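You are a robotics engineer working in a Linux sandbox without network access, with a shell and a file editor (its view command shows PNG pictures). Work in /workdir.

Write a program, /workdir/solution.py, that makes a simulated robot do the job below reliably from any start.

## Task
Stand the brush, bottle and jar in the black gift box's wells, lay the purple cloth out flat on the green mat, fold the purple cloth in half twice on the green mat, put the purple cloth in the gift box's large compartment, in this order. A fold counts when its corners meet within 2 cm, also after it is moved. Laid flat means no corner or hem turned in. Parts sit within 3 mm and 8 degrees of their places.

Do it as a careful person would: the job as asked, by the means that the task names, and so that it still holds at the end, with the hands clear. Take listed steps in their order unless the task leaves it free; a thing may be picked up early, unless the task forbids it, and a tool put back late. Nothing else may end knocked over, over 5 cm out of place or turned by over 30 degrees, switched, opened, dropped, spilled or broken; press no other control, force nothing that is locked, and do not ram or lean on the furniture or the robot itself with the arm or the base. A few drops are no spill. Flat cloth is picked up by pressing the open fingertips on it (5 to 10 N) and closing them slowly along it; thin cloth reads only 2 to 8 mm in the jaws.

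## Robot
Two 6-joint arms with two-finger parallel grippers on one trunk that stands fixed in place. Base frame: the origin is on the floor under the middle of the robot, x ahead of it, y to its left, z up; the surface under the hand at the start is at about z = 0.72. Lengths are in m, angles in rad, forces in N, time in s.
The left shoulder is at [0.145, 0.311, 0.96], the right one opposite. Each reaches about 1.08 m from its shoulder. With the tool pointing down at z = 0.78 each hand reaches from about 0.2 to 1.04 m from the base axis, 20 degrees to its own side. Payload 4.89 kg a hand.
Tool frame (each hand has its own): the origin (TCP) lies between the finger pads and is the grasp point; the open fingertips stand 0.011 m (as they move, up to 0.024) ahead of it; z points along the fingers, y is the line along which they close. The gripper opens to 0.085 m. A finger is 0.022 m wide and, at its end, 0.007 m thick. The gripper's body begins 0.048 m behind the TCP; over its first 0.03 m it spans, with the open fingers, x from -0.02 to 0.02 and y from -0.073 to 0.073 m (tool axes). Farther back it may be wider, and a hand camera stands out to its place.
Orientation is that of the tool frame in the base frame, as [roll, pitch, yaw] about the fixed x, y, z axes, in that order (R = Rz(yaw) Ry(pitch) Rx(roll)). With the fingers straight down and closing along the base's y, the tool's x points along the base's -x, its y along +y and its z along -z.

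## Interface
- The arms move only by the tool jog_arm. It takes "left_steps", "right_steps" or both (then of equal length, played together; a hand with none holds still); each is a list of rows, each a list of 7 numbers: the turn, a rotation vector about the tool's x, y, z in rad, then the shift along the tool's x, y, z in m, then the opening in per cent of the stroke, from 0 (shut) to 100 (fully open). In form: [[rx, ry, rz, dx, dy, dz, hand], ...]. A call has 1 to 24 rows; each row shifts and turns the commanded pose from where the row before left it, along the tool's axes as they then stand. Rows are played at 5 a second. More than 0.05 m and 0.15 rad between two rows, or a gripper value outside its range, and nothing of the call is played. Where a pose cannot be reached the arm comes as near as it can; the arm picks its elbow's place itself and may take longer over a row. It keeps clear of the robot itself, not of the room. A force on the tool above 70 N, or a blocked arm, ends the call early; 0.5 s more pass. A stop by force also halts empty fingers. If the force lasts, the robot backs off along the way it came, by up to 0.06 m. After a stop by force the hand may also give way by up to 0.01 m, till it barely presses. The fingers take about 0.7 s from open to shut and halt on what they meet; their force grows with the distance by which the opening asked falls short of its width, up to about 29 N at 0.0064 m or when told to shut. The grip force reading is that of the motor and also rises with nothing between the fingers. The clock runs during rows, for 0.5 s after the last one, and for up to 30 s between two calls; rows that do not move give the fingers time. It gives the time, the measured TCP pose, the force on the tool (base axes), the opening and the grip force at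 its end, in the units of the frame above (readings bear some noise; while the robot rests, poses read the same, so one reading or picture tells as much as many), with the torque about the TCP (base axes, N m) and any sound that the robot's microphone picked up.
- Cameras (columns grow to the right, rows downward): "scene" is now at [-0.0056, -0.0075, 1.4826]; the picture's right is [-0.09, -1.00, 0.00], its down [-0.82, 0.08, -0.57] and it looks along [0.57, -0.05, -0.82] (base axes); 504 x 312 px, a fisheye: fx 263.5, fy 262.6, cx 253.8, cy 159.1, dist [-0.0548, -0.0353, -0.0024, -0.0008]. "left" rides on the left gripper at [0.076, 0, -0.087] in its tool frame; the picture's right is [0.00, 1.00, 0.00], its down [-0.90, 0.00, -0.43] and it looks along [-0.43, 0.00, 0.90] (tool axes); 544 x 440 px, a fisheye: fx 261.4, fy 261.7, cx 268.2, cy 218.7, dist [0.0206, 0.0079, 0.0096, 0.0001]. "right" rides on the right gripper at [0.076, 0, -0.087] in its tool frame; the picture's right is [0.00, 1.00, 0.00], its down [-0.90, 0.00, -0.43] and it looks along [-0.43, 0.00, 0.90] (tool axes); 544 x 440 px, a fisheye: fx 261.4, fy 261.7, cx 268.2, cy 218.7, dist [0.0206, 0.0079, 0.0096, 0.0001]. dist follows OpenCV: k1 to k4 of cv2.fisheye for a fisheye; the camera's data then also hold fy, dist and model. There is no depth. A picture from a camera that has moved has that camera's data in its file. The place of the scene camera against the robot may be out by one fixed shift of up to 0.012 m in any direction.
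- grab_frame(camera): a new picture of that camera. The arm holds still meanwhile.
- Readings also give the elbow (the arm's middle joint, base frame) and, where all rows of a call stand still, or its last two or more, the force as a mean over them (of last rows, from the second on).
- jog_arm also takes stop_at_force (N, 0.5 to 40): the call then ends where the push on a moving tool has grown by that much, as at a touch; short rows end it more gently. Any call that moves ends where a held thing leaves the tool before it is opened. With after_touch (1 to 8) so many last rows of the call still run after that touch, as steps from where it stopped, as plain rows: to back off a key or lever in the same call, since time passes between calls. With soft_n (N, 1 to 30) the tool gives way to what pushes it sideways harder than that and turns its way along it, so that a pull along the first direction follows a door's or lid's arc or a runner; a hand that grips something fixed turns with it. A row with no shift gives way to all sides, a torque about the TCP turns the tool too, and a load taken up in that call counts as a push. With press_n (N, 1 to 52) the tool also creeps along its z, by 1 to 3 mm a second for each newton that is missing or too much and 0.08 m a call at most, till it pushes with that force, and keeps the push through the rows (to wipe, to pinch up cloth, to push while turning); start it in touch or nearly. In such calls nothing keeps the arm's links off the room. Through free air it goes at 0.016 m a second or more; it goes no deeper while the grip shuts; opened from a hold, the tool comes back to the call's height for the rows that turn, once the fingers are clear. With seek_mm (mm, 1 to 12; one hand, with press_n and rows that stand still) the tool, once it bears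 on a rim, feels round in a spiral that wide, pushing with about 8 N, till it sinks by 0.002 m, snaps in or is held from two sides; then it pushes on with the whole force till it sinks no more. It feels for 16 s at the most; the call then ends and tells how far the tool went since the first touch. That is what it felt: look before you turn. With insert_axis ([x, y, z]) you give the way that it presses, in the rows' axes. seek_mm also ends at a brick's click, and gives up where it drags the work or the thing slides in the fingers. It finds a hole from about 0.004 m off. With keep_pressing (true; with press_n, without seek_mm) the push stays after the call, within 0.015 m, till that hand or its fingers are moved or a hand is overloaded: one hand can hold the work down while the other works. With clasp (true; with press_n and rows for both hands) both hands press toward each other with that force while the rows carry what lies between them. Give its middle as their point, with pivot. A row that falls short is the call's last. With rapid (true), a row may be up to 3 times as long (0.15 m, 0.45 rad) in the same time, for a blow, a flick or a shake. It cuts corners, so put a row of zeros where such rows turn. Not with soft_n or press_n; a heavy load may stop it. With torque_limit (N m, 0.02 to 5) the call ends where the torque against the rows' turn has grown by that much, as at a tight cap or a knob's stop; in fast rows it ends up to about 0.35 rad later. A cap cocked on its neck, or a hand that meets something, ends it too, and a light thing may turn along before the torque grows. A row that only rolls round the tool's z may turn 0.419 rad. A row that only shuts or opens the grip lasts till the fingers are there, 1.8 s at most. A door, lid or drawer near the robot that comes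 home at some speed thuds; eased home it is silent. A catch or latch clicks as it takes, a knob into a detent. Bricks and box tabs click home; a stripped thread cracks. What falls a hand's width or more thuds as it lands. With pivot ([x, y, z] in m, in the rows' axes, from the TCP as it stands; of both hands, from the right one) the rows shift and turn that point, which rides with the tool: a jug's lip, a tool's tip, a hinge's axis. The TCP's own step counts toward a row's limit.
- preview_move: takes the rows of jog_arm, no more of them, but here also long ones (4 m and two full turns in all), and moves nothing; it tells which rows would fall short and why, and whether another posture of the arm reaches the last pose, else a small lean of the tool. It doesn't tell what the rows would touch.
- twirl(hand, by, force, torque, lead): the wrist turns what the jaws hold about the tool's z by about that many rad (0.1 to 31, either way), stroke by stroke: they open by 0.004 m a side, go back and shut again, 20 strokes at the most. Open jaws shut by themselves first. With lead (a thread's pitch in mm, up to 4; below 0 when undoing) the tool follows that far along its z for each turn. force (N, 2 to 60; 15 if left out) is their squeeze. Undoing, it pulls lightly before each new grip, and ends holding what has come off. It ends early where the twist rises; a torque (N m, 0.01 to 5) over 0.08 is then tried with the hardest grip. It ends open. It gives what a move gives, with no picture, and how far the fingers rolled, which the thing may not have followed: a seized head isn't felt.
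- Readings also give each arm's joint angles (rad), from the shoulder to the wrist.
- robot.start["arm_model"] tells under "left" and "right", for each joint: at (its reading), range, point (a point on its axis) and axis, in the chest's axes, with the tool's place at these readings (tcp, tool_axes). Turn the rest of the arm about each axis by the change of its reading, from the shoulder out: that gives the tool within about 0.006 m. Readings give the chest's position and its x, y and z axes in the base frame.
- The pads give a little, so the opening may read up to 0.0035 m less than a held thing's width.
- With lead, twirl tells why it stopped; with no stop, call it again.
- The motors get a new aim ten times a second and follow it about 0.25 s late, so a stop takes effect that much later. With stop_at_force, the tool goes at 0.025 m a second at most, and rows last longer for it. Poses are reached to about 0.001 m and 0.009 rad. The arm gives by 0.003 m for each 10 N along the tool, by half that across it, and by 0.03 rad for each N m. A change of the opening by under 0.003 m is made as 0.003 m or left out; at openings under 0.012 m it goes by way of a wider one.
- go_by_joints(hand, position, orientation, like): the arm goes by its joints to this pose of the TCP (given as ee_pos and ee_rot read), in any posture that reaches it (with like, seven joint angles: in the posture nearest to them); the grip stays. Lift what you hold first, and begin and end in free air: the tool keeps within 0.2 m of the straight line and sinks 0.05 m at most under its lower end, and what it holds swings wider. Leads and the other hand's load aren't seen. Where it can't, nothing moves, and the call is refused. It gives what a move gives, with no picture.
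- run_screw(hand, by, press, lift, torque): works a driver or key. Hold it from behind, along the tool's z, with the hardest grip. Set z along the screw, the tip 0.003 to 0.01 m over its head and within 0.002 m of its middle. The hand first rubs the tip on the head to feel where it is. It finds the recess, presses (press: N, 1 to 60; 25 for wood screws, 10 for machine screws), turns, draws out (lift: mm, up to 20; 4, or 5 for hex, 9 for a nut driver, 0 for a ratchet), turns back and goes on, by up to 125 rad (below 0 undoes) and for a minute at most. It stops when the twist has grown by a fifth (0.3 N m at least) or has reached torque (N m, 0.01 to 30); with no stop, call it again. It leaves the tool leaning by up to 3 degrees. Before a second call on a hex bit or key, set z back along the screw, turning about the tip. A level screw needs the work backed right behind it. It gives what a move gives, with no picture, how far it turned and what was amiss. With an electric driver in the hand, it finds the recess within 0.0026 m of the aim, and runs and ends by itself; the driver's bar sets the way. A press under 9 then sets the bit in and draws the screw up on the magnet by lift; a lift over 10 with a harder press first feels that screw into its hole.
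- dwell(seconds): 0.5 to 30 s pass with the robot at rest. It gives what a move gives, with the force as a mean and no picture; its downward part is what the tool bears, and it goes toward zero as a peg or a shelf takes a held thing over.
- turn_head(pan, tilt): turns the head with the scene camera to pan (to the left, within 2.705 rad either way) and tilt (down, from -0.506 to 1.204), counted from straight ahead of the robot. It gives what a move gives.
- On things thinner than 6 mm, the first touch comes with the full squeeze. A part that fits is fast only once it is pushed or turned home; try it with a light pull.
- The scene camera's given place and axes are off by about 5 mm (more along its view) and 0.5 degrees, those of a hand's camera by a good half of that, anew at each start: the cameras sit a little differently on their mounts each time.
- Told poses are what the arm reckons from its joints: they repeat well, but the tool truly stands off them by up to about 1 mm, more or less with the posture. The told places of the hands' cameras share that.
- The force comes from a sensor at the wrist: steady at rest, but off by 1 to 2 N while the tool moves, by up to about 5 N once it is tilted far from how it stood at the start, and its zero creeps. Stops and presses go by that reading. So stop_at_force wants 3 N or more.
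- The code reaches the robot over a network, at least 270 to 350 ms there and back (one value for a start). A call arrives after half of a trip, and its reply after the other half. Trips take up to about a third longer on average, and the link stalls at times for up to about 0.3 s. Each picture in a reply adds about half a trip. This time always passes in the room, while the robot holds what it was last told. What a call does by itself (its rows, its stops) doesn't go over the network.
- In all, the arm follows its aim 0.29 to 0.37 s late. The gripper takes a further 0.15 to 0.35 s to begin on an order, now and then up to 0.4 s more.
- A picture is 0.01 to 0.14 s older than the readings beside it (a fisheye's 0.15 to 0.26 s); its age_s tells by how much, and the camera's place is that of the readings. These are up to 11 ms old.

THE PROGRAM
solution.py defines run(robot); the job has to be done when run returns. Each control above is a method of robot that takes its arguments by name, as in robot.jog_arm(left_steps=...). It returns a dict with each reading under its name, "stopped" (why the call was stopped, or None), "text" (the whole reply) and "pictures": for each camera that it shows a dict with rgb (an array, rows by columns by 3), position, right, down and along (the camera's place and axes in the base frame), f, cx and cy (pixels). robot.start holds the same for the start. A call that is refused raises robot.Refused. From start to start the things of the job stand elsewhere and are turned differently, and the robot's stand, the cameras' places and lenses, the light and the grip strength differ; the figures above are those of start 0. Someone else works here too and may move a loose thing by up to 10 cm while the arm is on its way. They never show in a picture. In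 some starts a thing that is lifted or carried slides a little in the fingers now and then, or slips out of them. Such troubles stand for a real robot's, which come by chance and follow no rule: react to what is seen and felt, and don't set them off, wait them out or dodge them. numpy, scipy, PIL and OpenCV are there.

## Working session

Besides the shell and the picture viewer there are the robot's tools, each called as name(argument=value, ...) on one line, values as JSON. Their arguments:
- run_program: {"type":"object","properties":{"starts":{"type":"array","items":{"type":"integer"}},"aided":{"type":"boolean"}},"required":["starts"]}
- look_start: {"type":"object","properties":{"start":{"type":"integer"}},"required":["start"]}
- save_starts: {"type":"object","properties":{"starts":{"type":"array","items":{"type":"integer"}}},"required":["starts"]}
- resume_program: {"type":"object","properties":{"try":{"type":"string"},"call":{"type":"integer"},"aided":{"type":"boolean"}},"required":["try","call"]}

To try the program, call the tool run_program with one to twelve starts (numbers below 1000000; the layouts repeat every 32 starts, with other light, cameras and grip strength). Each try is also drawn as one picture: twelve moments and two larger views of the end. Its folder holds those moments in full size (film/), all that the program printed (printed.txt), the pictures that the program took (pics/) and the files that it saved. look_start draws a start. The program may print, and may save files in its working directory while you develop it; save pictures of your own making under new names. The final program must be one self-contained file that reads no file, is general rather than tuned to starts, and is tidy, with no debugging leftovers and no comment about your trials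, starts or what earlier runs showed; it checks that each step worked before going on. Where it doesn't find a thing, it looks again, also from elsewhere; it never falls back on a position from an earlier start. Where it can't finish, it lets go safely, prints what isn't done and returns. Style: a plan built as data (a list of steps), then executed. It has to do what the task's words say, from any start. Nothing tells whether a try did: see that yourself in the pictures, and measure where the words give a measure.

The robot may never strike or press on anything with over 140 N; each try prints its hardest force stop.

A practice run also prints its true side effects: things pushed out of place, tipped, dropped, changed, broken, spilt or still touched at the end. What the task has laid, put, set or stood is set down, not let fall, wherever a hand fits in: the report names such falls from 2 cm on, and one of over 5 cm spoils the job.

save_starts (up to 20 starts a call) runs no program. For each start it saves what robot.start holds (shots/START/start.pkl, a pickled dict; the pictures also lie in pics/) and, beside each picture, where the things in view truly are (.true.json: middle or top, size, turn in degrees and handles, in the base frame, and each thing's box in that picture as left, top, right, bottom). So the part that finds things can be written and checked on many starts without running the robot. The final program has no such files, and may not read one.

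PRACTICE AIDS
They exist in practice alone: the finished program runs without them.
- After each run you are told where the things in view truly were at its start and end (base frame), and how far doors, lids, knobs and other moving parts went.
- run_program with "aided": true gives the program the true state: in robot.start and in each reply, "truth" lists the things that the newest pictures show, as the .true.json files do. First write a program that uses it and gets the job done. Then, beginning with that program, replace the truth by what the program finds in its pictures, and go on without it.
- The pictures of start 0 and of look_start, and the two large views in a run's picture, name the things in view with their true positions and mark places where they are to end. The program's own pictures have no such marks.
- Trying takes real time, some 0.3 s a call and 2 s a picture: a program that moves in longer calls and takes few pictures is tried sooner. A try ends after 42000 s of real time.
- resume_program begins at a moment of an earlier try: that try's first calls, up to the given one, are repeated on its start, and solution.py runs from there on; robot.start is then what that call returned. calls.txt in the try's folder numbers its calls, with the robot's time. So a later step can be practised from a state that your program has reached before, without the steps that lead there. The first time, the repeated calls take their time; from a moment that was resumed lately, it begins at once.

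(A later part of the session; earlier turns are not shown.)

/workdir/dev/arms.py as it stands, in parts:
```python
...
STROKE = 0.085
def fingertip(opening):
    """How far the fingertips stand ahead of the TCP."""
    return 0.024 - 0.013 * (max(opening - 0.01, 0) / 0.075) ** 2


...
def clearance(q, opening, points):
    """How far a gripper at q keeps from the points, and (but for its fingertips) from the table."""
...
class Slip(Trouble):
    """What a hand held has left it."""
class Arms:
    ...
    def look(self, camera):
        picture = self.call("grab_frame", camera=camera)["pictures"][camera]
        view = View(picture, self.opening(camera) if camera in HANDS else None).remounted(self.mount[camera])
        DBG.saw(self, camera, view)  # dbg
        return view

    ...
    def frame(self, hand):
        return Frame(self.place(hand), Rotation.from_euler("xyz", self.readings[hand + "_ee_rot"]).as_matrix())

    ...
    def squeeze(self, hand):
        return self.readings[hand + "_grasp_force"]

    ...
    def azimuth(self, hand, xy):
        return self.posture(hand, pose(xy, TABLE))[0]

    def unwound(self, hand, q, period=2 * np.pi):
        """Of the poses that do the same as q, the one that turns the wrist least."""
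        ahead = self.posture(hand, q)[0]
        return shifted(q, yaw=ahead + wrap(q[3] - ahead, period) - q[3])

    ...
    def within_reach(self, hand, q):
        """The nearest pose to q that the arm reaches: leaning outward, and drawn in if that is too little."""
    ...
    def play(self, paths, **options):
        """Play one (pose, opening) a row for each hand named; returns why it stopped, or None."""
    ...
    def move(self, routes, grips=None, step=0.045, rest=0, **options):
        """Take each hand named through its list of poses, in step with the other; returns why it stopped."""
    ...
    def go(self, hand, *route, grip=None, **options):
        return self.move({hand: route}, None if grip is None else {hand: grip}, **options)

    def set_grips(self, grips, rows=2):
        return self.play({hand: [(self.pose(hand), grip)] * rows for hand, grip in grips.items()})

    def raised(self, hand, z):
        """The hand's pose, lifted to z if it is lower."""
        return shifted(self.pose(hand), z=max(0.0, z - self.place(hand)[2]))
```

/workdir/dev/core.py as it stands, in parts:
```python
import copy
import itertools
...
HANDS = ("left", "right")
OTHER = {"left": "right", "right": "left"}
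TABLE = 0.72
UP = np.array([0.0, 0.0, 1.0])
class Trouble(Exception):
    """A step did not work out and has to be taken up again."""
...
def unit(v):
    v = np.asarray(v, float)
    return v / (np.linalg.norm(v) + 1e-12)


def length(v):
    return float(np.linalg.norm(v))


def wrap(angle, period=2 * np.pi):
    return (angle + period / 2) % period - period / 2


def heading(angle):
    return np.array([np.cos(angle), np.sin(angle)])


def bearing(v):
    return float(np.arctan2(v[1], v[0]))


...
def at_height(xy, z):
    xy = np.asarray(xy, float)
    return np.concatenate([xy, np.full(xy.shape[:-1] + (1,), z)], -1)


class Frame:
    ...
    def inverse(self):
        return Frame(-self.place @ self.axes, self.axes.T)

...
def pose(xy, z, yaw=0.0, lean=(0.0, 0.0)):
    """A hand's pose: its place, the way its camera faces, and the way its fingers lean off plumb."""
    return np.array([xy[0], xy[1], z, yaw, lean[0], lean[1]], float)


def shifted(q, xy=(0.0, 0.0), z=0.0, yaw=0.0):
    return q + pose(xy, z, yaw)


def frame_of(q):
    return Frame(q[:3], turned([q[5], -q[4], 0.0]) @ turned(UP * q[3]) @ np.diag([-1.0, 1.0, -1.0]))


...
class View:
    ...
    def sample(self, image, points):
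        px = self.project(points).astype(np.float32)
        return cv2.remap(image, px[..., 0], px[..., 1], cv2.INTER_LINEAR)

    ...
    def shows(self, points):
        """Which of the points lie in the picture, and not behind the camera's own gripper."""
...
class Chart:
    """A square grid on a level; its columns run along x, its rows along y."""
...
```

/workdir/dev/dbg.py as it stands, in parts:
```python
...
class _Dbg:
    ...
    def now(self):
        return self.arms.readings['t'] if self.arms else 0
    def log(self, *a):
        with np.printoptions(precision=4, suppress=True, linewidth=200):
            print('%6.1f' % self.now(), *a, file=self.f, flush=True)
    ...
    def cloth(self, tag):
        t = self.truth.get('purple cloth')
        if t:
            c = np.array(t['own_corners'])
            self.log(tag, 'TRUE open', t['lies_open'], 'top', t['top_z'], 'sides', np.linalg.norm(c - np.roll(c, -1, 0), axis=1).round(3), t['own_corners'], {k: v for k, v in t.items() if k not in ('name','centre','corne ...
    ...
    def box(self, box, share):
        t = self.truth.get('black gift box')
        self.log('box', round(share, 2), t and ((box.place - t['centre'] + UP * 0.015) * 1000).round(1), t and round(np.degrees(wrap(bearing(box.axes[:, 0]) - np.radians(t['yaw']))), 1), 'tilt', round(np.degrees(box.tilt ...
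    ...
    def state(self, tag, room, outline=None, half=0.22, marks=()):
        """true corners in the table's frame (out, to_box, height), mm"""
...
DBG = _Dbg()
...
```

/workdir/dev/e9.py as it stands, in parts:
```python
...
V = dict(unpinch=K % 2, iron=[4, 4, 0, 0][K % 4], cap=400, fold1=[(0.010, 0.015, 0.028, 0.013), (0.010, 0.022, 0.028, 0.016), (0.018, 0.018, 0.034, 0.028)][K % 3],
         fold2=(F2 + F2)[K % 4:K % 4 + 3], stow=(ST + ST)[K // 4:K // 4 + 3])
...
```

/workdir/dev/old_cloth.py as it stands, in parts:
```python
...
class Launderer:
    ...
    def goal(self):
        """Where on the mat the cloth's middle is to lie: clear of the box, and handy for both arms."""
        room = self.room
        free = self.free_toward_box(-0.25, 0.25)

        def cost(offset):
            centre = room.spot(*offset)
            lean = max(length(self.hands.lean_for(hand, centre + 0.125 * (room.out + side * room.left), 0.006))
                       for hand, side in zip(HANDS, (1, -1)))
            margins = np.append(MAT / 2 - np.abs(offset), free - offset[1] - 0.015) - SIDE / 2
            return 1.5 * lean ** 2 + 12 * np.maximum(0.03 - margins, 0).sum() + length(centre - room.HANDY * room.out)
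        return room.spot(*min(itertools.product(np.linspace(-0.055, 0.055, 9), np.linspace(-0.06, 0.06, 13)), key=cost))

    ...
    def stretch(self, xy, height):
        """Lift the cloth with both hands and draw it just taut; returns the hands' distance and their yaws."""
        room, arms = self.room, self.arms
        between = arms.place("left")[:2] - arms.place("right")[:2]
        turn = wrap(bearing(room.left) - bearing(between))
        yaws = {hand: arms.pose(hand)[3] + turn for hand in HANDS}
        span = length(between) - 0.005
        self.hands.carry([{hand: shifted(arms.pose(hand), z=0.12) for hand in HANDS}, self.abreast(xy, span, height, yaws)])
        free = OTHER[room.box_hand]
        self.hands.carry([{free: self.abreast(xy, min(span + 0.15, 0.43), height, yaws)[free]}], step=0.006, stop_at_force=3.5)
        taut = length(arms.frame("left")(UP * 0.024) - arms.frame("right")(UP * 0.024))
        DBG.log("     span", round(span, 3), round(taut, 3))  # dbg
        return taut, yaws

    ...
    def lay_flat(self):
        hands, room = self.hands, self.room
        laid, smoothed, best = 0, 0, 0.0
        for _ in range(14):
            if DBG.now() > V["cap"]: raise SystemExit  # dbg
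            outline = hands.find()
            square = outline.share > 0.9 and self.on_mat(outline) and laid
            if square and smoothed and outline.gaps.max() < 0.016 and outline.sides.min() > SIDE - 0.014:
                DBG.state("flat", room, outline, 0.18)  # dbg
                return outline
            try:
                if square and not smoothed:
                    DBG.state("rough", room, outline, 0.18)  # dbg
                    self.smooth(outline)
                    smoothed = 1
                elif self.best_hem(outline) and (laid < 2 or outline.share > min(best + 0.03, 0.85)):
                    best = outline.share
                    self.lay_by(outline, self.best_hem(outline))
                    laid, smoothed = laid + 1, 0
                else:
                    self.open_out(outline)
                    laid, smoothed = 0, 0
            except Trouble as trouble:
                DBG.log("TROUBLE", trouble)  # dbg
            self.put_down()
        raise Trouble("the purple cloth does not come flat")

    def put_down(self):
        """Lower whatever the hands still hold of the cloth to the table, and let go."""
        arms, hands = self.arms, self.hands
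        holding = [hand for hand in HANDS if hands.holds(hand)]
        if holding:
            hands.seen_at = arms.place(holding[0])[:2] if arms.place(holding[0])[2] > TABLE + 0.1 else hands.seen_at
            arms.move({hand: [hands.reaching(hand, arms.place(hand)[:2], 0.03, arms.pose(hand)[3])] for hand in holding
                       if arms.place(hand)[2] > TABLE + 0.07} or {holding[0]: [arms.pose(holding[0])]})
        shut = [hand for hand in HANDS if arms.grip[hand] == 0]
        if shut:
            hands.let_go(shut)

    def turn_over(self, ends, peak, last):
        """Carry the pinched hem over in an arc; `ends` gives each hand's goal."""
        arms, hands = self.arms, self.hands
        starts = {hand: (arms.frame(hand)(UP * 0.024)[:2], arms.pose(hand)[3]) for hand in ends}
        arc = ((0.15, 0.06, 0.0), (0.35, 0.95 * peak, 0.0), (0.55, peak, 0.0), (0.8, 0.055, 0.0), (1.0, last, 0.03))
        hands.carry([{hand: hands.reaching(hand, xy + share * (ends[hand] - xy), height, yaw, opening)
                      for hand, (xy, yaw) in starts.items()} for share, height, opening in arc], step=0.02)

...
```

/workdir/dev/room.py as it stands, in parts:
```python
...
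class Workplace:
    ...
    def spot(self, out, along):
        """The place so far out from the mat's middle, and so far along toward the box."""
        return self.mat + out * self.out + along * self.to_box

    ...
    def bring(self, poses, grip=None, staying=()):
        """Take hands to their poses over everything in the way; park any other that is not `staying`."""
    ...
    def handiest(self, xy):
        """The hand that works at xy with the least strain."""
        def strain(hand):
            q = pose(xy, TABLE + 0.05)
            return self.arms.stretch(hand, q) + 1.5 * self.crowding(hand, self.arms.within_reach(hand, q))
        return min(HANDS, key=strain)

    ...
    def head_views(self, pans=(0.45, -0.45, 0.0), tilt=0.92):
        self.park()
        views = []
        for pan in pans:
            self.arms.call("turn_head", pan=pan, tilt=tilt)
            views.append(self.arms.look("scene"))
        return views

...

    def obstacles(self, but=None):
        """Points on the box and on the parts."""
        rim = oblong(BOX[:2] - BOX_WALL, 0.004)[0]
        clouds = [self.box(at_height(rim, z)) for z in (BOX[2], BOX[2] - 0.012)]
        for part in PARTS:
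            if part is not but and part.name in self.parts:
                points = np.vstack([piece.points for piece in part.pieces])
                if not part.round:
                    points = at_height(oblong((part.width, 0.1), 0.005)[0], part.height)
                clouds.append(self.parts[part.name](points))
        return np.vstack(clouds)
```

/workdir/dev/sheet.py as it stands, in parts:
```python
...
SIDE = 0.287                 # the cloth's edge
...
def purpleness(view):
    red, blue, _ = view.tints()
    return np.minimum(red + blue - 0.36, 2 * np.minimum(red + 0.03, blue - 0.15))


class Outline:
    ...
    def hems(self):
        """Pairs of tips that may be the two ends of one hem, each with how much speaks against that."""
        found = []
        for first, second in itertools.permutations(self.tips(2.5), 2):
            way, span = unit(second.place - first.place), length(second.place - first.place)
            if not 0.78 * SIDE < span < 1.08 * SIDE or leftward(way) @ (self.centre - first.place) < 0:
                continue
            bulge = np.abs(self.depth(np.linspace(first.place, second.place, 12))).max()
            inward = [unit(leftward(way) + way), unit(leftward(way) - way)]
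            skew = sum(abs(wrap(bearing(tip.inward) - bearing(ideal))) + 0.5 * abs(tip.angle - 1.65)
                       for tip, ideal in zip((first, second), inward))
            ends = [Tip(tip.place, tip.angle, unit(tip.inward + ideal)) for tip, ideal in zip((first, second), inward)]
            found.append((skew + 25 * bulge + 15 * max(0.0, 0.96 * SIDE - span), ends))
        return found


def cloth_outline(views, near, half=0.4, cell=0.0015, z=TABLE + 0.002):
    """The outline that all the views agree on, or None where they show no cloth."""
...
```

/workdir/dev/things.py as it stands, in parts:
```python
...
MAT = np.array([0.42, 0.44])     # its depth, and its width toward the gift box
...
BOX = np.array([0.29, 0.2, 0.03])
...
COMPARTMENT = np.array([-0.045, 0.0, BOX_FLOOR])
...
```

```bash
cd /workdir; cat > dev/pinch.py <<'E'

# ---------------------------------------------------------------- hands on the cloth

# The fingers close round `place` from the width `opening`; `inward` leads from the cloth's edge into it.
Pinch = namedtuple("Pinch", "place inward opening")


def pinch_at(edge, inward, margin, opening):
    """A pinch whose outer finger stands `margin` inside the cloth's edge."""
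    return Pinch(edge + (margin + opening / 2) * inward, inward, opening)


class Pincher:
    """Looks at the cloth, pinches it up, carries it and lets it go."""

    def __init__(self, room):
        self.room, self.arms = room, room.arms
        self.seen_at = None

    def holds(self, hand):
        return self.arms.grip[hand] == 0 and self.arms.opening(hand) > 0.001 and self.arms.squeeze(hand) > 3

    def holding(self):
        return [hand for hand in HANDS if self.holds(hand)]

    def fingertips(self, hand):
        return self.arms.frame(hand)(UP * fingertip(self.arms.opening(hand)))

    def watch(self, hand, xy, height=0.33, turns=(0.0,), z=TABLE + 0.002):
        """The cloth's outline as one hand's camera shows it from above xy, or None."""
        room, arms, views = self.room, self.arms, []
        for turn in turns:
            yaw = arms.azimuth(hand, xy) + turn
            over = pose(xy + heading(yaw) * (0.066 - 0.12 * height), TABLE + height, yaw)
            room.bring({hand: over}, STROKE, staying=self.holding())
            views.append(arms.look(hand))
        return cloth_outline(views, xy, z=z)

    def find(self, near=None, **how):
        """The whole outline of the cloth, which lies free; looked for ever further afield."""
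        room, xy = self.room, self.seen_at if near is None else near
        elsewhere = [room.spot(room.middle + out, along) for along in (-0.3, 0.05, 0.4) for out in (0.1, -0.12)]
        if xy is None:
            outline = cloth_outline(room.head_views(), room.mat, 0.8, 0.004)
            xy = elsewhere.pop(0) if outline is None else outline.centre
        for _ in range(10):
            outline = self.watch(room.handiest(xy), xy, **how)
            if outline is not None and not outline.cut_off:
                self.seen_at = outline.centre
                return outline
            if outline is not None:
                xy, how["height"] = outline.centre, min(how.get("height", 0.33) + 0.05, 0.45)
            elif elsewhere:
                xy, how["height"] = elsewhere.pop(0), 0.38
        raise Trouble("the purple cloth is not in sight")

    def tips_at(self, xy, height, yaw, lean, opening):
        """The pose with the fingertips over xy, the lowest of them `height` above the table."""
        axes = frame_of(pose(xy, 0, yaw, lean)).axes
        rise = np.abs(axes[2, :2]) @ (0.011, opening / 2 + 0.007)
        place = at_height(xy, TABLE + height + rise) - axes[:, 2] * fingertip(opening)
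        return pose(place, place[2], yaw, lean)

    def lean_for(self, hand, xy, height, opening=0.0):
        """How the hand must lean outward to have its fingertips there."""
        way = unit(xy - self.arms.shoulder[hand][:2])
        return next((way * lean for lean in np.arange(0, 1.2, 0.02)
                     if self.arms.stretch(hand, self.tips_at(xy, height, 0.0, way * lean, opening)) <= 0), way * 1.2)

    def reaching(self, hand, xy, height, yaw, opening=0.0):
        """The same, leaning as the arm needs it, and higher where the gripper would meet something."""
        obstacles = self.room.obstacles()
        for extra in np.arange(0, 0.1, 0.004):
            q = self.tips_at(xy, height + extra, yaw, self.lean_for(hand, xy, height + extra, opening), opening)
            if clearance(q, opening, obstacles) > -0.003:
                break
        return q

    def pinch_poses(self, hand, pinch, turn):
        """The ways to set both fingertips down for a pinch that is to be turned later, each with its cost."""
        arms, obstacles, xy = self.arms, self.room.obstacles(), pinch.place
        for swing, side in itertools.product((0.0, -0.2, 0.2, -0.4, 0.4, -0.7, 0.7), (-1, 1)):
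            yaw = arms.unwound(hand, pose(xy, TABLE, bearing(pinch.inward) + swing + side * np.pi / 2))[3]
            way = heading(yaw) * np.sign(heading(yaw) @ (xy - arms.shoulder[hand][:2]))
            for lean in np.arange(0, 0.8, 0.04):
                q = self.tips_at(xy, self.room.floor(xy), yaw, way * lean, pinch.opening)
                if arms.stretch(hand, shifted(q, z=0.015)) <= -0.004:
                    free = clearance(q, pinch.opening, obstacles)
                    twist = max(arms.twist(hand, q), arms.twist(hand, shifted(q, yaw=turn)))
                    if free > 0 and twist < arms.ROLL - 0.1:
                        yield 2 * abs(swing) + lean + 0.15 * twist + 50 * max(0.01 - free, 0), q
                    break

    def best_poses(self, pinches, turn=0.0):
        """How awkward the pinches are at the least, and the poses for them; None if they cannot be made."""
        others = {hand: self.arms.pose(hand) for hand in self.holding() if hand not in pinches}
        best = (np.inf, None)
        for choice in itertools.product(*(self.pinch_poses(hand, pinches[hand], turn) for hand in pinches)):
            cost, poses = sum(cost for cost, _ in choice), dict(zip(pinches, (q for _, q in choice)))
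            if cost < best[0]:
                apart = self.arms.apart({**poses, **others}) if len(poses) + len(others) == 2 else 1.0
                cost += 20 * max(0.04 - apart, 0)
                if apart > 0.005 and cost < best[0]:
                    best = (cost, poses)
        return best

    def still_there(self, hand, outline, xy):
        """Whether the hand's camera shows the cloth round xy where the outline has it."""
        view, chart = self.arms.look(hand), Chart(xy, 0.07, 0.005, TABLE + 0.003)
        depth = outline.depth(chart.points[..., :2].reshape(-1, 2)).reshape(chart.size, -1)
        telling = view.shows(chart.points) & (np.abs(depth) > 0.007)
        wrong = ((view.sample(purpleness(view), chart.points) > 0) != (depth > 0))[telling]
        wrong.sum() > 3 and DBG.log("     still there", wrong.sum(), telling.sum())  # dbg
        return wrong.sum() <= 0.05 * telling.sum() + 3

    def touch_down(self, hand, force=4):
        arms = self.arms
        arms.go(hand, shifted(arms.pose(hand), z=-0.035), step=0.008, stop_at_force=force)
        return arms.pose(hand)

    def across(self, hand, inward):
        """The way from the outer finger to the inner one."""
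        line = unit(self.arms.frame(hand).axes[:2, 1])
        return line * np.sign(line @ inward)

    def nip(self, hand, pinch, press):
        """Press the open fingertips on the cloth, draw the outer one to the inner and lift; True if they hold."""
        arms, q, inward = self.arms, self.touch_down(hand), self.across(hand, pinch.inward)
        closing = [(shifted(q, inward * (pinch.opening - gap) / 2 * V["pin"], fingertip(gap) - fingertip(pinch.opening)), gap)
                   for gap in np.linspace(pinch.opening, 0, 8)]
        try:
            arms.play({hand: closing + closing[-1:] * 3}, press_n=press)
            arms.go(hand, shifted(arms.pose(hand), z=0.015), step=0.008, rest=1)
        except Slip:
            return False
        finally:  # dbg
            DBG.log("     nip", hand, q[2:].round(2), "from", pinch.opening, "holds", arms.opening(hand), self.holds(hand))  # dbg
        return self.holds(hand) and arms.opening(hand) > 0.0014

    def pinch(self, pinches, outline=None, turn=0.0, press=7, heel=0.0):
        """Take hold of the cloth, with a second and wider try for a hand that misses; `heel` lowers the outer finger."""
        arms, poses = self.arms, self.best_poses(pinches, turn)[1]
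        if poses is None:
            raise Trouble("there is no room to pinch the purple cloth")
        poses = {hand: q + pose((0, 0), 0, 0, pinches[hand].inward * heel) - pose(pinches[hand].inward * heel * 0.023, 0)
                 for hand, q in poses.items()}
        self.room.bring({hand: shifted(q, z=0.07) for hand, q in poses.items()}, STROKE, staying=self.holding())
        if outline and not all(self.still_there(hand, outline, pinches[hand].place) for hand in poses):
            raise Trouble("the purple cloth has been moved")
        arms.move({hand: [shifted(q, z=0.035), shifted(q, z=0.018)] for hand, q in poses.items()},
                  {hand: pinches[hand].opening for hand in poses}, rest=2)
        for hand, q in poses.items():
            if not self.nip(hand, pinches[hand], press):
                wider = pinches[hand]._replace(opening=pinches[hand].opening + 0.012)
                arms.set_grips({hand: wider.opening})
                arms.go(hand, shifted(q, 0.008 * wider.inward, 0.018), rest=1)
                if not self.nip(hand, wider, press + 2):
                    raise Trouble("the fingers missed the purple cloth")

    def carry(self, legs, **options):
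        """Take the hands through legs of {hand: pose}, and see that they still hold the cloth."""
        self.arms.move({hand: [leg[hand] for leg in legs] for hand in legs[0]}, **options)
        if not all(self.holds(hand) for hand in legs[0]):
            raise Slip("the purple cloth slipped from the fingers")

    def shake(self, hands):
        arms, swing = self.arms, 0.09 * self.room.out
        arms.play({hand: [(arms.within_reach(hand, shifted(arms.pose(hand), -swing * k)), 0.0) for k in (1, 0, 1, 0, 0)]
                   for hand in hands}, rapid=True)

    def let_go(self, hands, opening=0.045):
        arms = self.arms
        arms.set_grips(dict.fromkeys(hands, opening), 3)
        arms.move({hand: [shifted(arms.pose(hand), z=0.05)] for hand in hands})

    def unpinch(self, hand, inward, opening, press=4):
        """Press the fingertips down and draw the outer one away, which smooths out the pinched ridge."""
        q, inward = self.touch_down(hand, 3), self.across(hand, inward)
        opening = [(shifted(q, -inward * gap / 2, fingertip(gap) - fingertip(0)), gap) for gap in np.linspace(0.012, opening, 6)]
        self.arms.play({hand: opening + opening[-1:]}, press_n=press)
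E
python - <<'E'
p='/workdir/dev/room.py'; s=open(p).read()
s=s.replace('''    def obstacles(self, but=None):''','''    def floor(self, xy):
        """How far above the table the fingertips would come to bear at xy."""
        inside = (np.abs(self.box.inverse()(at_height(xy, TABLE))[:2]) < BOX[:2] / 2).all()
        return self.box(COMPARTMENT)[2] - TABLE if inside else 0.0

    def obstacles(self, but=None):''')
open(p,'w').write(s)
p='/workdir/dev/sheet.py'; s=open(p).read()
s=s.replace("if not 0.78 * SIDE < span","if not 0.72 * SIDE < span")
open(p,'w').write(s)
E
cat > dev/cloth.py <<'E'

# ---------------------------------------------------------------- laying the cloth out flat

class Spreader:
    """Works the cloth from a heap to lying flat on the mat.

    The corner that trails when the cloth is drawn over the table comes to lie free; taken with the next
    corner along its hem, it lets the cloth hang open.
    """

    def __init__(self, hands):
        self.hands, self.room, self.arms = hands, hands.room, hands.arms
        self.drawn = None        # the way the cloth was last drawn over the table

    def room_round(self, offset, half):
        """How far the box and the parts keep from an oblong at that offset from the mat's middle."""
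        room = self.room
        points = (room.obstacles()[:, :2] - room.mat) @ np.transpose([room.out, room.to_box])
        return (np.abs(points - offset) - half).max(1).min()

    def mat_spot(self):
        """Where on the mat the cloth's middle is to lie: clear of the box, and handy for both arms."""
        room = self.room

        def cost(offset):
            centre = room.spot(*offset)
            lean = max(length(self.hands.lean_for(hand, centre + 0.125 * (room.out + side * room.left), 0.006))
                       for hand, side in zip(HANDS, (1, -1)))
            margins = np.append(MAT / 2 - np.abs(offset) - SIDE / 2, self.room_round(offset, SIDE / 2) - 0.015)
            return 1.5 * lean ** 2 + 12 * np.maximum(0.03 - margins, 0).sum() + length(centre - room.HANDY * room.out)
        return room.spot(*min(itertools.product(np.linspace(-0.055, 0.055, 9), np.linspace(-0.06, 0.06, 13)), key=cost))

    def work_spot(self):
        """The middle of a free stretch of table, handy for both arms."""
        room = self.room

        def cost(offset):
            centre = room.spot(*offset)
            nearest = centre[0] - 0.165 * abs(room.out[0]) - 0.15 * abs(room.left[0])
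            strain = max(self.arms.stretch(hand, pose(centre + 0.15 * room.out, TABLE + 0.03)) for hand in HANDS)
            return 15 * max(0.02 - self.room_round(offset, (0.18, 0.22)), 0) + 15 * max(0.29 - nearest, 0) \
                + 5 * max(strain + 0.02, 0) + length(centre - (0.5, 0.0))
        outs = np.sign(room.middle) * np.linspace(0.0, 0.36, 25)
        return room.spot(*min(itertools.product(outs, np.linspace(-0.2, 0.2, 21)), key=cost))

    def turn_abreast(self, left, right):
        """The turn that brings hands at these two places side by side."""
        return wrap(bearing(self.room.left) - bearing(left[:2] - right[:2]))

    def abreast(self, xy, span, height, yaws):
        """Both hands side by side over xy."""
        return {hand: self.hands.reaching(hand, xy + side * span / 2 * self.room.left, height, yaws[hand])
                for hand, side in zip(HANDS, (1, -1))}

    def stretch(self, xy, height):
        """Lift the cloth with both hands and draw it just taut; returns the hands' distance and their yaws."""
        arms, hands = self.arms, self.hands
        left, right = map(hands.fingertips, HANDS)
        yaws = {hand: arms.pose(hand)[3] + self.turn_abreast(left, right) for hand in HANDS}
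        span = length(left - right) - 0.005
        hands.carry([{hand: shifted(arms.pose(hand), z=0.12) for hand in HANDS}, self.abreast(xy, span, height, yaws)])
        free = OTHER[self.room.box_hand]
        hands.carry([{free: self.abreast(xy, min(span + 0.3, 0.86 - span), height, yaws)[free]}], step=0.006, stop_at_force=3.5)
        taut = length(hands.fingertips("left") - hands.fingertips("right"))
        DBG.log("     span", round(span, 3), round(taut, 3)); DBG.held("taut", arms, HANDS, self.room.out)  # dbg
        return taut, yaws

    def spread(self, lead):
        """Stretch the cloth between both hands, shake it and draw it out on the free table."""
        hands, middle = self.hands, self.work_spot()
        hands.seen_at = middle + 0.03 * lead
        span, yaws = self.stretch(middle, 0.38)

        def at(ahead, height):
            return self.abreast(middle + lead * ahead, span - 0.01, height, yaws)
        hands.carry([at(0.0, 0.38)])
        hands.shake(HANDS)
        hands.carry([at(-0.165, 0.3), at(-0.08, 0.2), at(0.11, 0.03), at(0.165, 0.01)], step=0.035)
        hands.let_go(HANDS)
        self.drawn = lead

    def lay_on_mat(self, lead):
        """Stretch the cloth by the corners of a hem and draw it out on the mat, that hem ahead."""
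        room, hands = self.room, self.hands
        hands.seen_at = self.mat_spot()
        finish = hands.seen_at + lead * (SIDE / 2 - 0.03)
        span, yaws = self.stretch(finish - lead * 0.28, 0.33)

        def at(back, height):
            return self.abreast(finish - lead * back, span - 0.006, height, yaws)
        hands.carry([at(0.33, 0.29), at(0.25, 0.21), at(0.06, 0.03), at(0.0, 0.006)], step=0.03)
        for hand, side in zip(HANDS, (1, -1)) if V["unpinch"] else []:
            hands.unpinch(hand, -unit(lead + side * room.left), 0.052, V["unpinch"])
        hands.let_go(HANDS, 0.052)
        self.drawn = lead

    def trail(self, hand):
        """Let the cloth hang from one hand and draw it out on the free table, toward that hand's side."""
        arms, hands, middle = self.arms, self.hands, self.work_spot()
        side, yaw = self.room.left * (1 if hand == "left" else -1), arms.pose(hand)[3]
        hands.seen_at = middle + 0.05 * side

        def at(ahead, height):
            return {hand: hands.reaching(hand, middle + side * ahead, height, yaw)}
        self.room.bring({}, staying=[hand])
        hands.carry([{hand: arms.raised(hand, TABLE + 0.33)}, at(-0.05, 0.47)])
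        hands.shake([hand])
        hands.carry([at(-0.2, 0.39), at(-0.07, 0.28), at(0.18, 0.04), at(0.25, 0.016)])
        return side

    def take_any(self, hand, tips, outline=None, margin=0.007):
        """Pinch the first of the tips that the hand can get at."""
        pinches = [{hand: pinch_at(tip.place, tip.inward, margin, 0.042)} for tip in tips]
        self.hands.pinch(next((each for each in pinches if self.hands.best_poses(each)[1]), pinches[0]), outline)

    def take_up(self, outline, deep):
        """Take a heap with one hand, at a tip or, if `deep`, by the topmost layer further in."""
        tips = sorted(outline.tips(), key=lambda tip: 0.05 * abs(tip.angle - 1.4) - length(tip.place - outline.centre))
        DBG.state("heap", self.room, outline, marks=[tips[0].place])  # dbg
        self.take_any(self.room.handiest(tips[0].place), tips, outline, 0.05 if deep else 0.007)

    def open_out(self, hand):
        """Trail the cloth from the hand that holds it, take its far end with the other, and spread it."""
        hands, side = self.hands, self.trail(hand)
        grip = hands.fingertips(hand)[:2]
        outline = hands.watch(OTHER[hand], grip - 0.3 * side, 0.28)
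        if outline is None:
            raise Trouble("the purple cloth does not trail from the hand")
        tips = sorted(outline.tips(2.6), key=lambda tip: -length(tip.place - grip))
        shoulders = [tip for tip in tips if length(tip.place - tips[0].place) > 0.04
                     and length(tip.place - grip) > 0.72 * length(tips[0].place - grip)]
        DBG.state("kite", self.room, outline, marks=[(shoulders + tips)[0].place])  # dbg
        self.take_any(OTHER[hand], shoulders + tips)
        self.spread(self.room.out)

    def best_hem(self, outline):
        """The pinches at the ends of the likeliest hem, the way it is to lead and how doubtful it is; or None."""
        room, best = self.room, (2.4, None)
        for doubt, ends in sorted(outline.hems(), key=lambda each: each[0])[:5]:
            behind = [0.0 if self.drawn is None else (outline.centre - end.place) @ self.drawn for end in ends]
            cost = doubt + 1.0 - (8 * max(behind) if self.drawn is not None else 4 * outline.share - 2)
            two_deep = outline.share < V["two"] and max(behind) > 0.05
            pinches = [pinch_at(end.place, end.inward, 0.045 if two_deep and back == max(behind) else V["corner"][0],
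                                0.046 if two_deep else V["corner"][1]) for end, back in zip(ends, behind)]
            for lead, (left, right) in ((room.out, pinches[::-1]), (-room.out, pinches)):
                turn, held = self.turn_abreast(left.place, right.place), dict(left=left, right=right)
                if abs(turn) < 1.9 and cost < best[0]:
                    total = cost + 0.3 * (self.hands.best_poses(held, turn)[0] + abs(turn) + (not self.ends_on_mat(lead)))
                    if total < best[0]:
                        best = (total, (held, turn, lead, doubt))
        DBG.log("     best hem", round(best[0], 2), best[1] and (round(best[1][1], 2), best[1][2], round(best[1][3], 2)))  # dbg
        return best[1]

    def ends_on_mat(self, lead):
        """Whether the arms reach far enough to draw the cloth onto the mat that way."""
        return self.room.middle > 0 or lead @ self.room.out > 0

    def on_mat(self, outline):
        offsets = (outline.points - self.room.mat) @ np.transpose([self.room.out, self.room.to_box])
        return bool((np.abs(offsets) < MAT / 2).all())

    def put_down(self):
        """Lower whatever the hands still hold of the cloth to the table, and let go."""
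        arms, hands = self.arms, self.hands
        for _ in range(3):
            with contextlib.suppress(Trouble):
                high = [hand for hand in hands.holding() if arms.place(hand)[2] > TABLE + 0.07]
                if high:
                    arms.move({hand: [hands.reaching(hand, hands.fingertips(hand)[:2], 0.03, arms.pose(hand)[3])] for hand in high})
                shut = [hand for hand in HANDS if arms.grip[hand] == 0]
                if shut:
                    hands.let_go(shut)
                return

    def lay_flat(self):
        """Returns the outline of the cloth as it lies flat on the mat."""
        arms, hands = self.arms, self.hands
        self.drawn, idle, takes, slack = None, 0, 0, 0.0
        for _ in range(24):
            if DBG.now() > V["cap"]: raise SystemExit  # dbg
            try:
                if len(hands.holding()) == 1 and arms.place(hands.holding()[0])[2] > TABLE + 0.12:
                    arms.set_grips({OTHER[hands.holding()[0]]: STROKE})
                    self.open_out(hands.holding()[0])
                self.put_down()
                outline = hands.find()
                if outline.share > 0.92 and self.on_mat(outline):
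                    DBG.state("rough", self.room, outline, 0.18)  # dbg
                    if outline.gaps.max() < 0.016 + slack and outline.sides.min() > SIDE - 0.014 - slack:
                        return outline
                    slack, idle = min(slack + 0.003, 0.006), 0
                hem = self.best_hem(outline) if idle < 5 and outline.share > 0.3 else None
                if hem is None:
                    idle, takes = 0, takes + 1
                    self.take_up(outline, deep=takes % 2 == 0)
                    self.open_out(hands.holding()[0])
                    continue
                pinches, turn, lead, doubt = hem
                DBG.state("hem", self.room, outline, marks=[each.place for each in pinches.values()])  # dbg
                idle += 1
                hands.pinch(pinches, outline, turn)
                self.drawn = None
                (self.lay_on_mat if doubt < 1.0 and outline.share > 0.55 and self.ends_on_mat(lead) else self.spread)(lead)
            except Trouble as trouble:
                DBG.log("TROUBLE", trouble)  # dbg
                continue
        raise Trouble("the purple cloth does not come flat")
E
sed -i 's/^import copy$/import contextlib\nimport copy/' dev/core.py
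python - <<'E'
s=open('/workdir/dev/old_cloth.py').read()
print(s[s.index('    def turn_over'):][:200])
E
```

```text
    def turn_over(self, ends, peak, last):
        """Carry the pinched hem over in an arc; `ends` gives each hand's goal."""
        arms, hands = self.arms, self.hands
        starts = {hand: (arms.
```

```bash
cd /workdir; grep -l fold1 runs/009_*/log.txt; for f in $(grep -l fold1 runs/009_*/log.txt); do echo == $f; awk '/flat/{n=NR} {a[NR]=$0} END{for(i=n;i<=NR;i++) print a[i]}' $f | sed 's/sides \[[^]]*\]//; s/  */ /g' | cut -c1-200 | head -24; done; grep -n "def fold" -A32 dev/e6.py | sed -n 1,42p | cut -c1-190
```

```text
runs/009_start8/log.txt
runs/009_start9/log.txt
== runs/009_start8/log.txt

 3.2 start TRUE open 0.24 top 0.772 [[0.56, -0.538, 0.766], [0.45, -0.533, 0.721], [0.385, -0.631, 0.721], [0.499, -0.439, 0.721]] {}
 3.2 start area 0.225 cut False tips [68, 129, 110, 129, 79, 128, 72, 92]
 3.2 size [0.1881 0.1443] gaps [0.047 0.0302 0.0131 0.0031] edges 0
 17.9 pinch right touch [ 0.5306 -0.5533 0.7451] end 0.7467 [-0.9 -0.7 6.7] opening 0.0064 took 8.6
 20.1 holds [(True, 0.0041)]
 35.3 kite TRUE open 0.25 top 0.777 [[0.503, -0.555, 0.777], [0.569, -0.392, 0.723], [0.563, -0.312, 0.721], [0.499, -0.391, 0.721]] {}
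 35.3 kite area 0.207 cut False tips [104, 81, 91, 54]
 35.3 kite [(0.168, 104), (0.243, 81), (0.233, 146), (0.226, 91), (0.012, 54)]
 49.3 pinch left touch [ 0.4809 -0.3438 0.7491] end 0.7502 [-0.7 0.2 6.7] opening 0.0081 took 7.7
 51.5 holds [(True, 0.0041)]
 56.6 span 0.208 taut 0.225 openings [0.0041, 0.0041]
 71.2 laid TRUE open 0.26 top 0.774 [[0.377, -0.356, 0.774], [0.473, -0.17, 0.73], [0.477, -0.112, 0.722], [0.475, -0.177, 0.721]] {}
 71.2 laid area 0.224 cut False tips [102, 133, 134, 54, 119, 19, 44]
 76.3 SHORT {'right': (array([ 0.467, -0.19 , 0.834, 1.596, -0.002, 0.003]), array([ 0.457, -0.178, 0.754, 1.759, 0. , 0. ]))} the arm can: row 14 (row 14: the arm would meet the other arm; short by 0
right joints allow a turn about the tool's z of: [1.396, -0.349]
chest position: [-0.0002, -0.0, 0.96]
chest axes: [[1.0, 0.0, 0.0001], [0.0, 1.0, 0.0], [-0.0001, 0.0, 1.0]]
head pan, tilt: [-0.087, 0.712]
 77.4 SHORT {'right': (array([ 0.467, -0.191, 0.834, 1.594, -0.002, 0.003]), array([ 0.457, -0.178, 0.73 , 1.759, 0. , 0. ]))} s far as the arm can: row 1 (row 1: the arm would meet the other arm; sho
right joints allow a turn about the tool's z of: [1.396, -0.349]
chest position: [-0.0001, -0.0, 0.96]
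chest axes: [[1.0, 0.0, 0.0], [0.0, 1.0, 0.0], [0.0, 0.0, 1.0]]
head pan, tilt: [-0.087, 0.712]
== runs/009_start9/log.txt

 4.1 start TRUE open 0.18 top 0.799 [[0.605, 0.272, 0.721], [0.705, 0.296, 0.721], [0.753, 0.392, 0.725], [0.719, 0.233, 0.721]] {}
 4.1 start area 0.185 cut False tips [107, 98, 61, 110, 95]
 4.1 size [0.1593 0.1964] gaps [0.0046 0.0336 0.0049 0.1001] edges 0
 19.1 pinch left touch [0.6101 0.2967 0.7485] end 0.7493 [1.6 0.2 6.9] opening 0.0072 took 8.3
 21.2 holds [(True, 0.0024)]
 36.4 kite TRUE open 0.41 top 0.753 [[0.468, 0.317, 0.753], [0.476, 0.192, 0.721], [0.527, -0.007, 0.721], [0.554, 0.17, 0.729]] {}
 36.4 kite area 0.392 cut False tips [85, 87, 125, 96]
 36.4 kite [(0.01, 85), (0.042, 87), (0.254, 125), (0.35, 96)]
 50.5 pinch right touch [0.4598 0.1108 0.7448] end 0.7465 [0.3 0.8 6.5] opening 0.0024 took 5.6
 52.2 holds [(True, 0.0024)]
 58.1 span 0.242 taut 0.275 openings [0.0024, 0.0024]
 74.9 laid TRUE open 0.68 top 0.742 [[0.382, 0.12, 0.721], [0.615, 0.089, 0.724], [0.48, -0.172, 0.721], [0.48, 0.016, 0.721]] {}
 74.9 laid area 0.658 cut False tips [95, 98, 104, 119, 54]
 83.7 free TRUE open 0.69 top 0.741 [[0.382, 0.12, 0.721], [0.615, 0.089, 0.724], [0.48, -0.172, 0.721], [0.48, 0.016, 0.721]] {}
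 83.7 free area 0.694 cut False tips [101, 100, 133, 94]
 83.7 size [0.2936 0.2728] gaps [0.13 0.0044 0.0051 0.042 ] edges 2
 88.6 SHORT {'right': (array([ 0.471, -0.14 , 0.764, 0.284, 0.016, -0.019]), array([ 0.467, -0.14 , 0.754, 0.282, 0. , 0. ])), 'left': (array([ 0.584, 0.083, 0.754, -1.275, -0.001, -0.002]), array([ 0
left joints allow a turn about the tool's z of: [2.094, -3.84]
right joints allow a turn about the tool's z of: [2.967, -2.967]
chest position: [-0.0001, 0.0001, 0.9601]
chest axes: [[1.0, 0.0, 0.0002], [0.0, 1.0, -0.0001], [-0.0002, 0.0001, 1.0]]
head pan, tilt: [-0.047, 0.897]
 94.5 pinch right touch [ 0.4662 -0.1391 0.7443] end 0.7457 [-1.6 -0.7 13.6] opening 0.0024 took 4.2
195:    def fold1(self, o, how, lean):
196-        a = self.a
197-        c, _, _ = self.square(o)
198-        near = np.argsort(c @ self.out)[:2]; far = np.argsort(c @ self.out)[2:]
199-        src = dict(zip(('right', 'left'), c[near[np.argsort(c[near] @ self.left)]]))
200-        dst = dict(zip(('right', 'left'), c[far[np.argsort(c[far] @ self.left)]]))
201-        f = unit(dst['left'] - src['left']); ins = {'left': -leftward(f), 'right': leftward(f)}
202-        tc = DBG.corners()
203-        idx = {h: int(np.argmin(np.linalg.norm(tc[:, :2] - src[h], axis=1))) for h in HANDS}
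204-        jdx = {h: int(np.argmin(np.linalg.norm(tc[:, :2] - dst[h], axis=1))) for h in HANDS}
205-        d1, d2, width = {'diag': (0.0185, 0.0185, 45), 'edge': (0.022, 0.016, 45), 'small': (0.010, 0.015, 33), 'sdiag': (0.012, 0.012, 36)}[how]
206-        spots = {h: (src[h] + d1 * f + d2 * ins[h], bearing(f + ins[h]) if 'diag' in how else bearing(f)) for h in HANDS}
207-        if not self.pinch(spots, width):
208-            self.release(HANDS); return False
209-        self.rel('pinched', idx)
210-        q0 = {h: a.pose(h) for h in HANDS}
211-        def at(s, z, l):
212-            out = {}
213-            for h in HANDS:
214-                e = dst[h] - (d1 + 0.003) * f + d2 * ins[h]
215-                twist = 2 * wrap(bearing(f) - spots[h][1], np.pi) if how == 'sdiag' else 0
216-                out[h] = pose(q0[h][:2] + s * (e - q0[h][:2]) + f * 0.024 * np.sin(l), TABLE + z + 0.024 * np.cos(l), q0[h][3] + twist * min(1, s * 1.3), -f * l)
217-            return out
218-        self.both(at(0.15, 0.06, 0), at(0.35, 0.095, 0.3 * lean), at(0.55, 0.10, 0.6 * lean), at(0.8, 0.055, lean), at(1.0, 0.012 + 0.03 * np.sin(lean), lean), step=0.02)
219-        self.rel('carried', idx)
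220-        DBG.log('   base moved', (DBG.corners() - tc)[list(jdx.values())].round(3).tolist())
221-        DBG.save('carried', a.look('left').rgb[60:400, 100:440])
222-        self.release(HANDS, 45)
223-        o = self.view_cloth('fold1', np.mean(list(dst.values()), 0) - 0.07 * f, height=0.22)
224-        c = DBG.corners()
225-        DBG.log('FOLD1', how, lean, [np.array([(c[idx[h]] - c[jdx[h]])[:2] @ f, (c[idx[h]] - c[jdx[h]])[:2] @ ins[h], (c[idx[h]] - c[jdx[h]])[2]]).round(3) for h in HANDS])
226-        DBG.pic('fold1' + how, o.view, o.centre, half=0.18)
227-        return o
--
229:    def fold2(self, o, depth, width):
230-        a = self.a
231-        c, _, _ = self.square(o)
232-        order = np.argsort(c @ self.left)
233-        h = min(HANDS, key=lambda h: length(o.centre - a.shoulder[h][:2]))
234-        src, dst = c[order[:2]].mean(0), c[order[2:]].mean(0)
235-        f = unit(dst - src)
236-        if not self.pinch({h: (src + depth * f, bearing(f))}, width):
```

```bash
cd /workdir; for f in runs/009_start8/log.txt runs/009_start9/log.txt; do echo == $f; grep -E " (pinched|carried|FOLD|base moved|fold1|fold2)" $f | sed 's/sides \[[^]]*\]//; s/  */ /g; s/array//g' | cut -c1-220; done; FLOW=1 python dev/grid.py 009 280 "carried|fold"
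```

```text
== runs/009_start8/log.txt
 283.7 pinched left corner-tcp (f,l,z) [ 0. 0.004 -0.018]
 283.7 pinched right corner-tcp (f,l,z) [-0.003 0.013 -0.035]
 288.9 carried left corner-tcp (f,l,z) [ 0. 0.002 -0.018]
 288.9 carried right corner-tcp (f,l,z) [-0.009 0.011 -0.031]
 288.9 base moved [[-0.002, 0.007, 0.0], [-0.003, -0.008, 0.005]]
 296.5 fold1 TRUE open 0.48 top 0.74 [[0.874, -0.302, 0.728], [0.864, -0.303, 0.726], [0.87, -0.016, 0.721], [0.876, -0.02, 0.73]] {}
 296.5 fold1 area 0.48 cut False tips [109, 114, 82, 91]
 296.5 FOLD1 small 0 [([0.006, 0.004, 0.009]), ([0.01 , 0.001, 0.002])]
 317.4 carried2 TRUE open 0.24 top 0.76 [[0.876, -0.034, 0.755], [0.837, -0.063, 0.739], [0.87, -0.021, 0.721], [0.879, -0.022, 0.721]] {}
 323.3 fold2 TRUE open 0.27 top 0.756 [[0.883, 0.012, 0.721], [0.828, -0.064, 0.74], [0.87, -0.021, 0.721], [0.88, -0.022, 0.721]] {}
 323.3 fold2 area 0.252 cut False tips [101, 99, 112, 89, 100]
 323.3 FOLD2 0.022 45 [[0.018, 0.036, -0.005], [-0.037, -0.04, 0.014], [0.005, 0.003, -0.005], [0.015, 0.002, -0.005]]
== runs/009_start9/log.txt
 137.8 pinched left corner-tcp (f,l,z) [-0. 0.009 -0.027]
 137.8 pinched right corner-tcp (f,l,z) [-0.001 0.001 -0.027]
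 143.5 carried left corner-tcp (f,l,z) [-0.004 0.009 -0.027]
 143.5 carried right corner-tcp (f,l,z) [-0.001 0.001 -0.027]
 143.5 base moved [[0.007, -0.005, 0.005], [0.0, -0.007, 0.002]]
 152.4 fold1 TRUE open 0.49 top 0.737 [[0.649, 0.157, 0.727], [0.653, 0.152, 0.725], [0.654, -0.131, 0.722], [0.649, -0.122, 0.731]] {}
 152.4 fold1 area 0.505 cut False tips [121, 103, 94, 95]
 152.4 FOLD1 small 0 [([-0.004, -0.005, 0.002]), ([-0.005, 0.009, 0.009])]
 172.9 carried2 TRUE open 0.22 top 0.759 [[0.651, 0.156, 0.725], [0.653, 0.151, 0.723], [0.633, 0.112, 0.743], [0.642, 0.123, 0.759]] {}
 179.0 fold2 TRUE open 0.27 top 0.738 [[0.655, 0.155, 0.722], [0.654, 0.151, 0.721], [0.649, 0.177, 0.73], [0.652, 0.172, 0.721]] {}
 179.0 fold2 area 0.288 cut False tips [95, 128, 88, 95]
 179.0 FOLD2 0.022 45 [[0.002, -0.009, -0.002], [0.001, -0.013, -0.003], [-0.004, 0.013, 0.006], [-0.001, 0.008, -0.003]]
(1960, 560)
```

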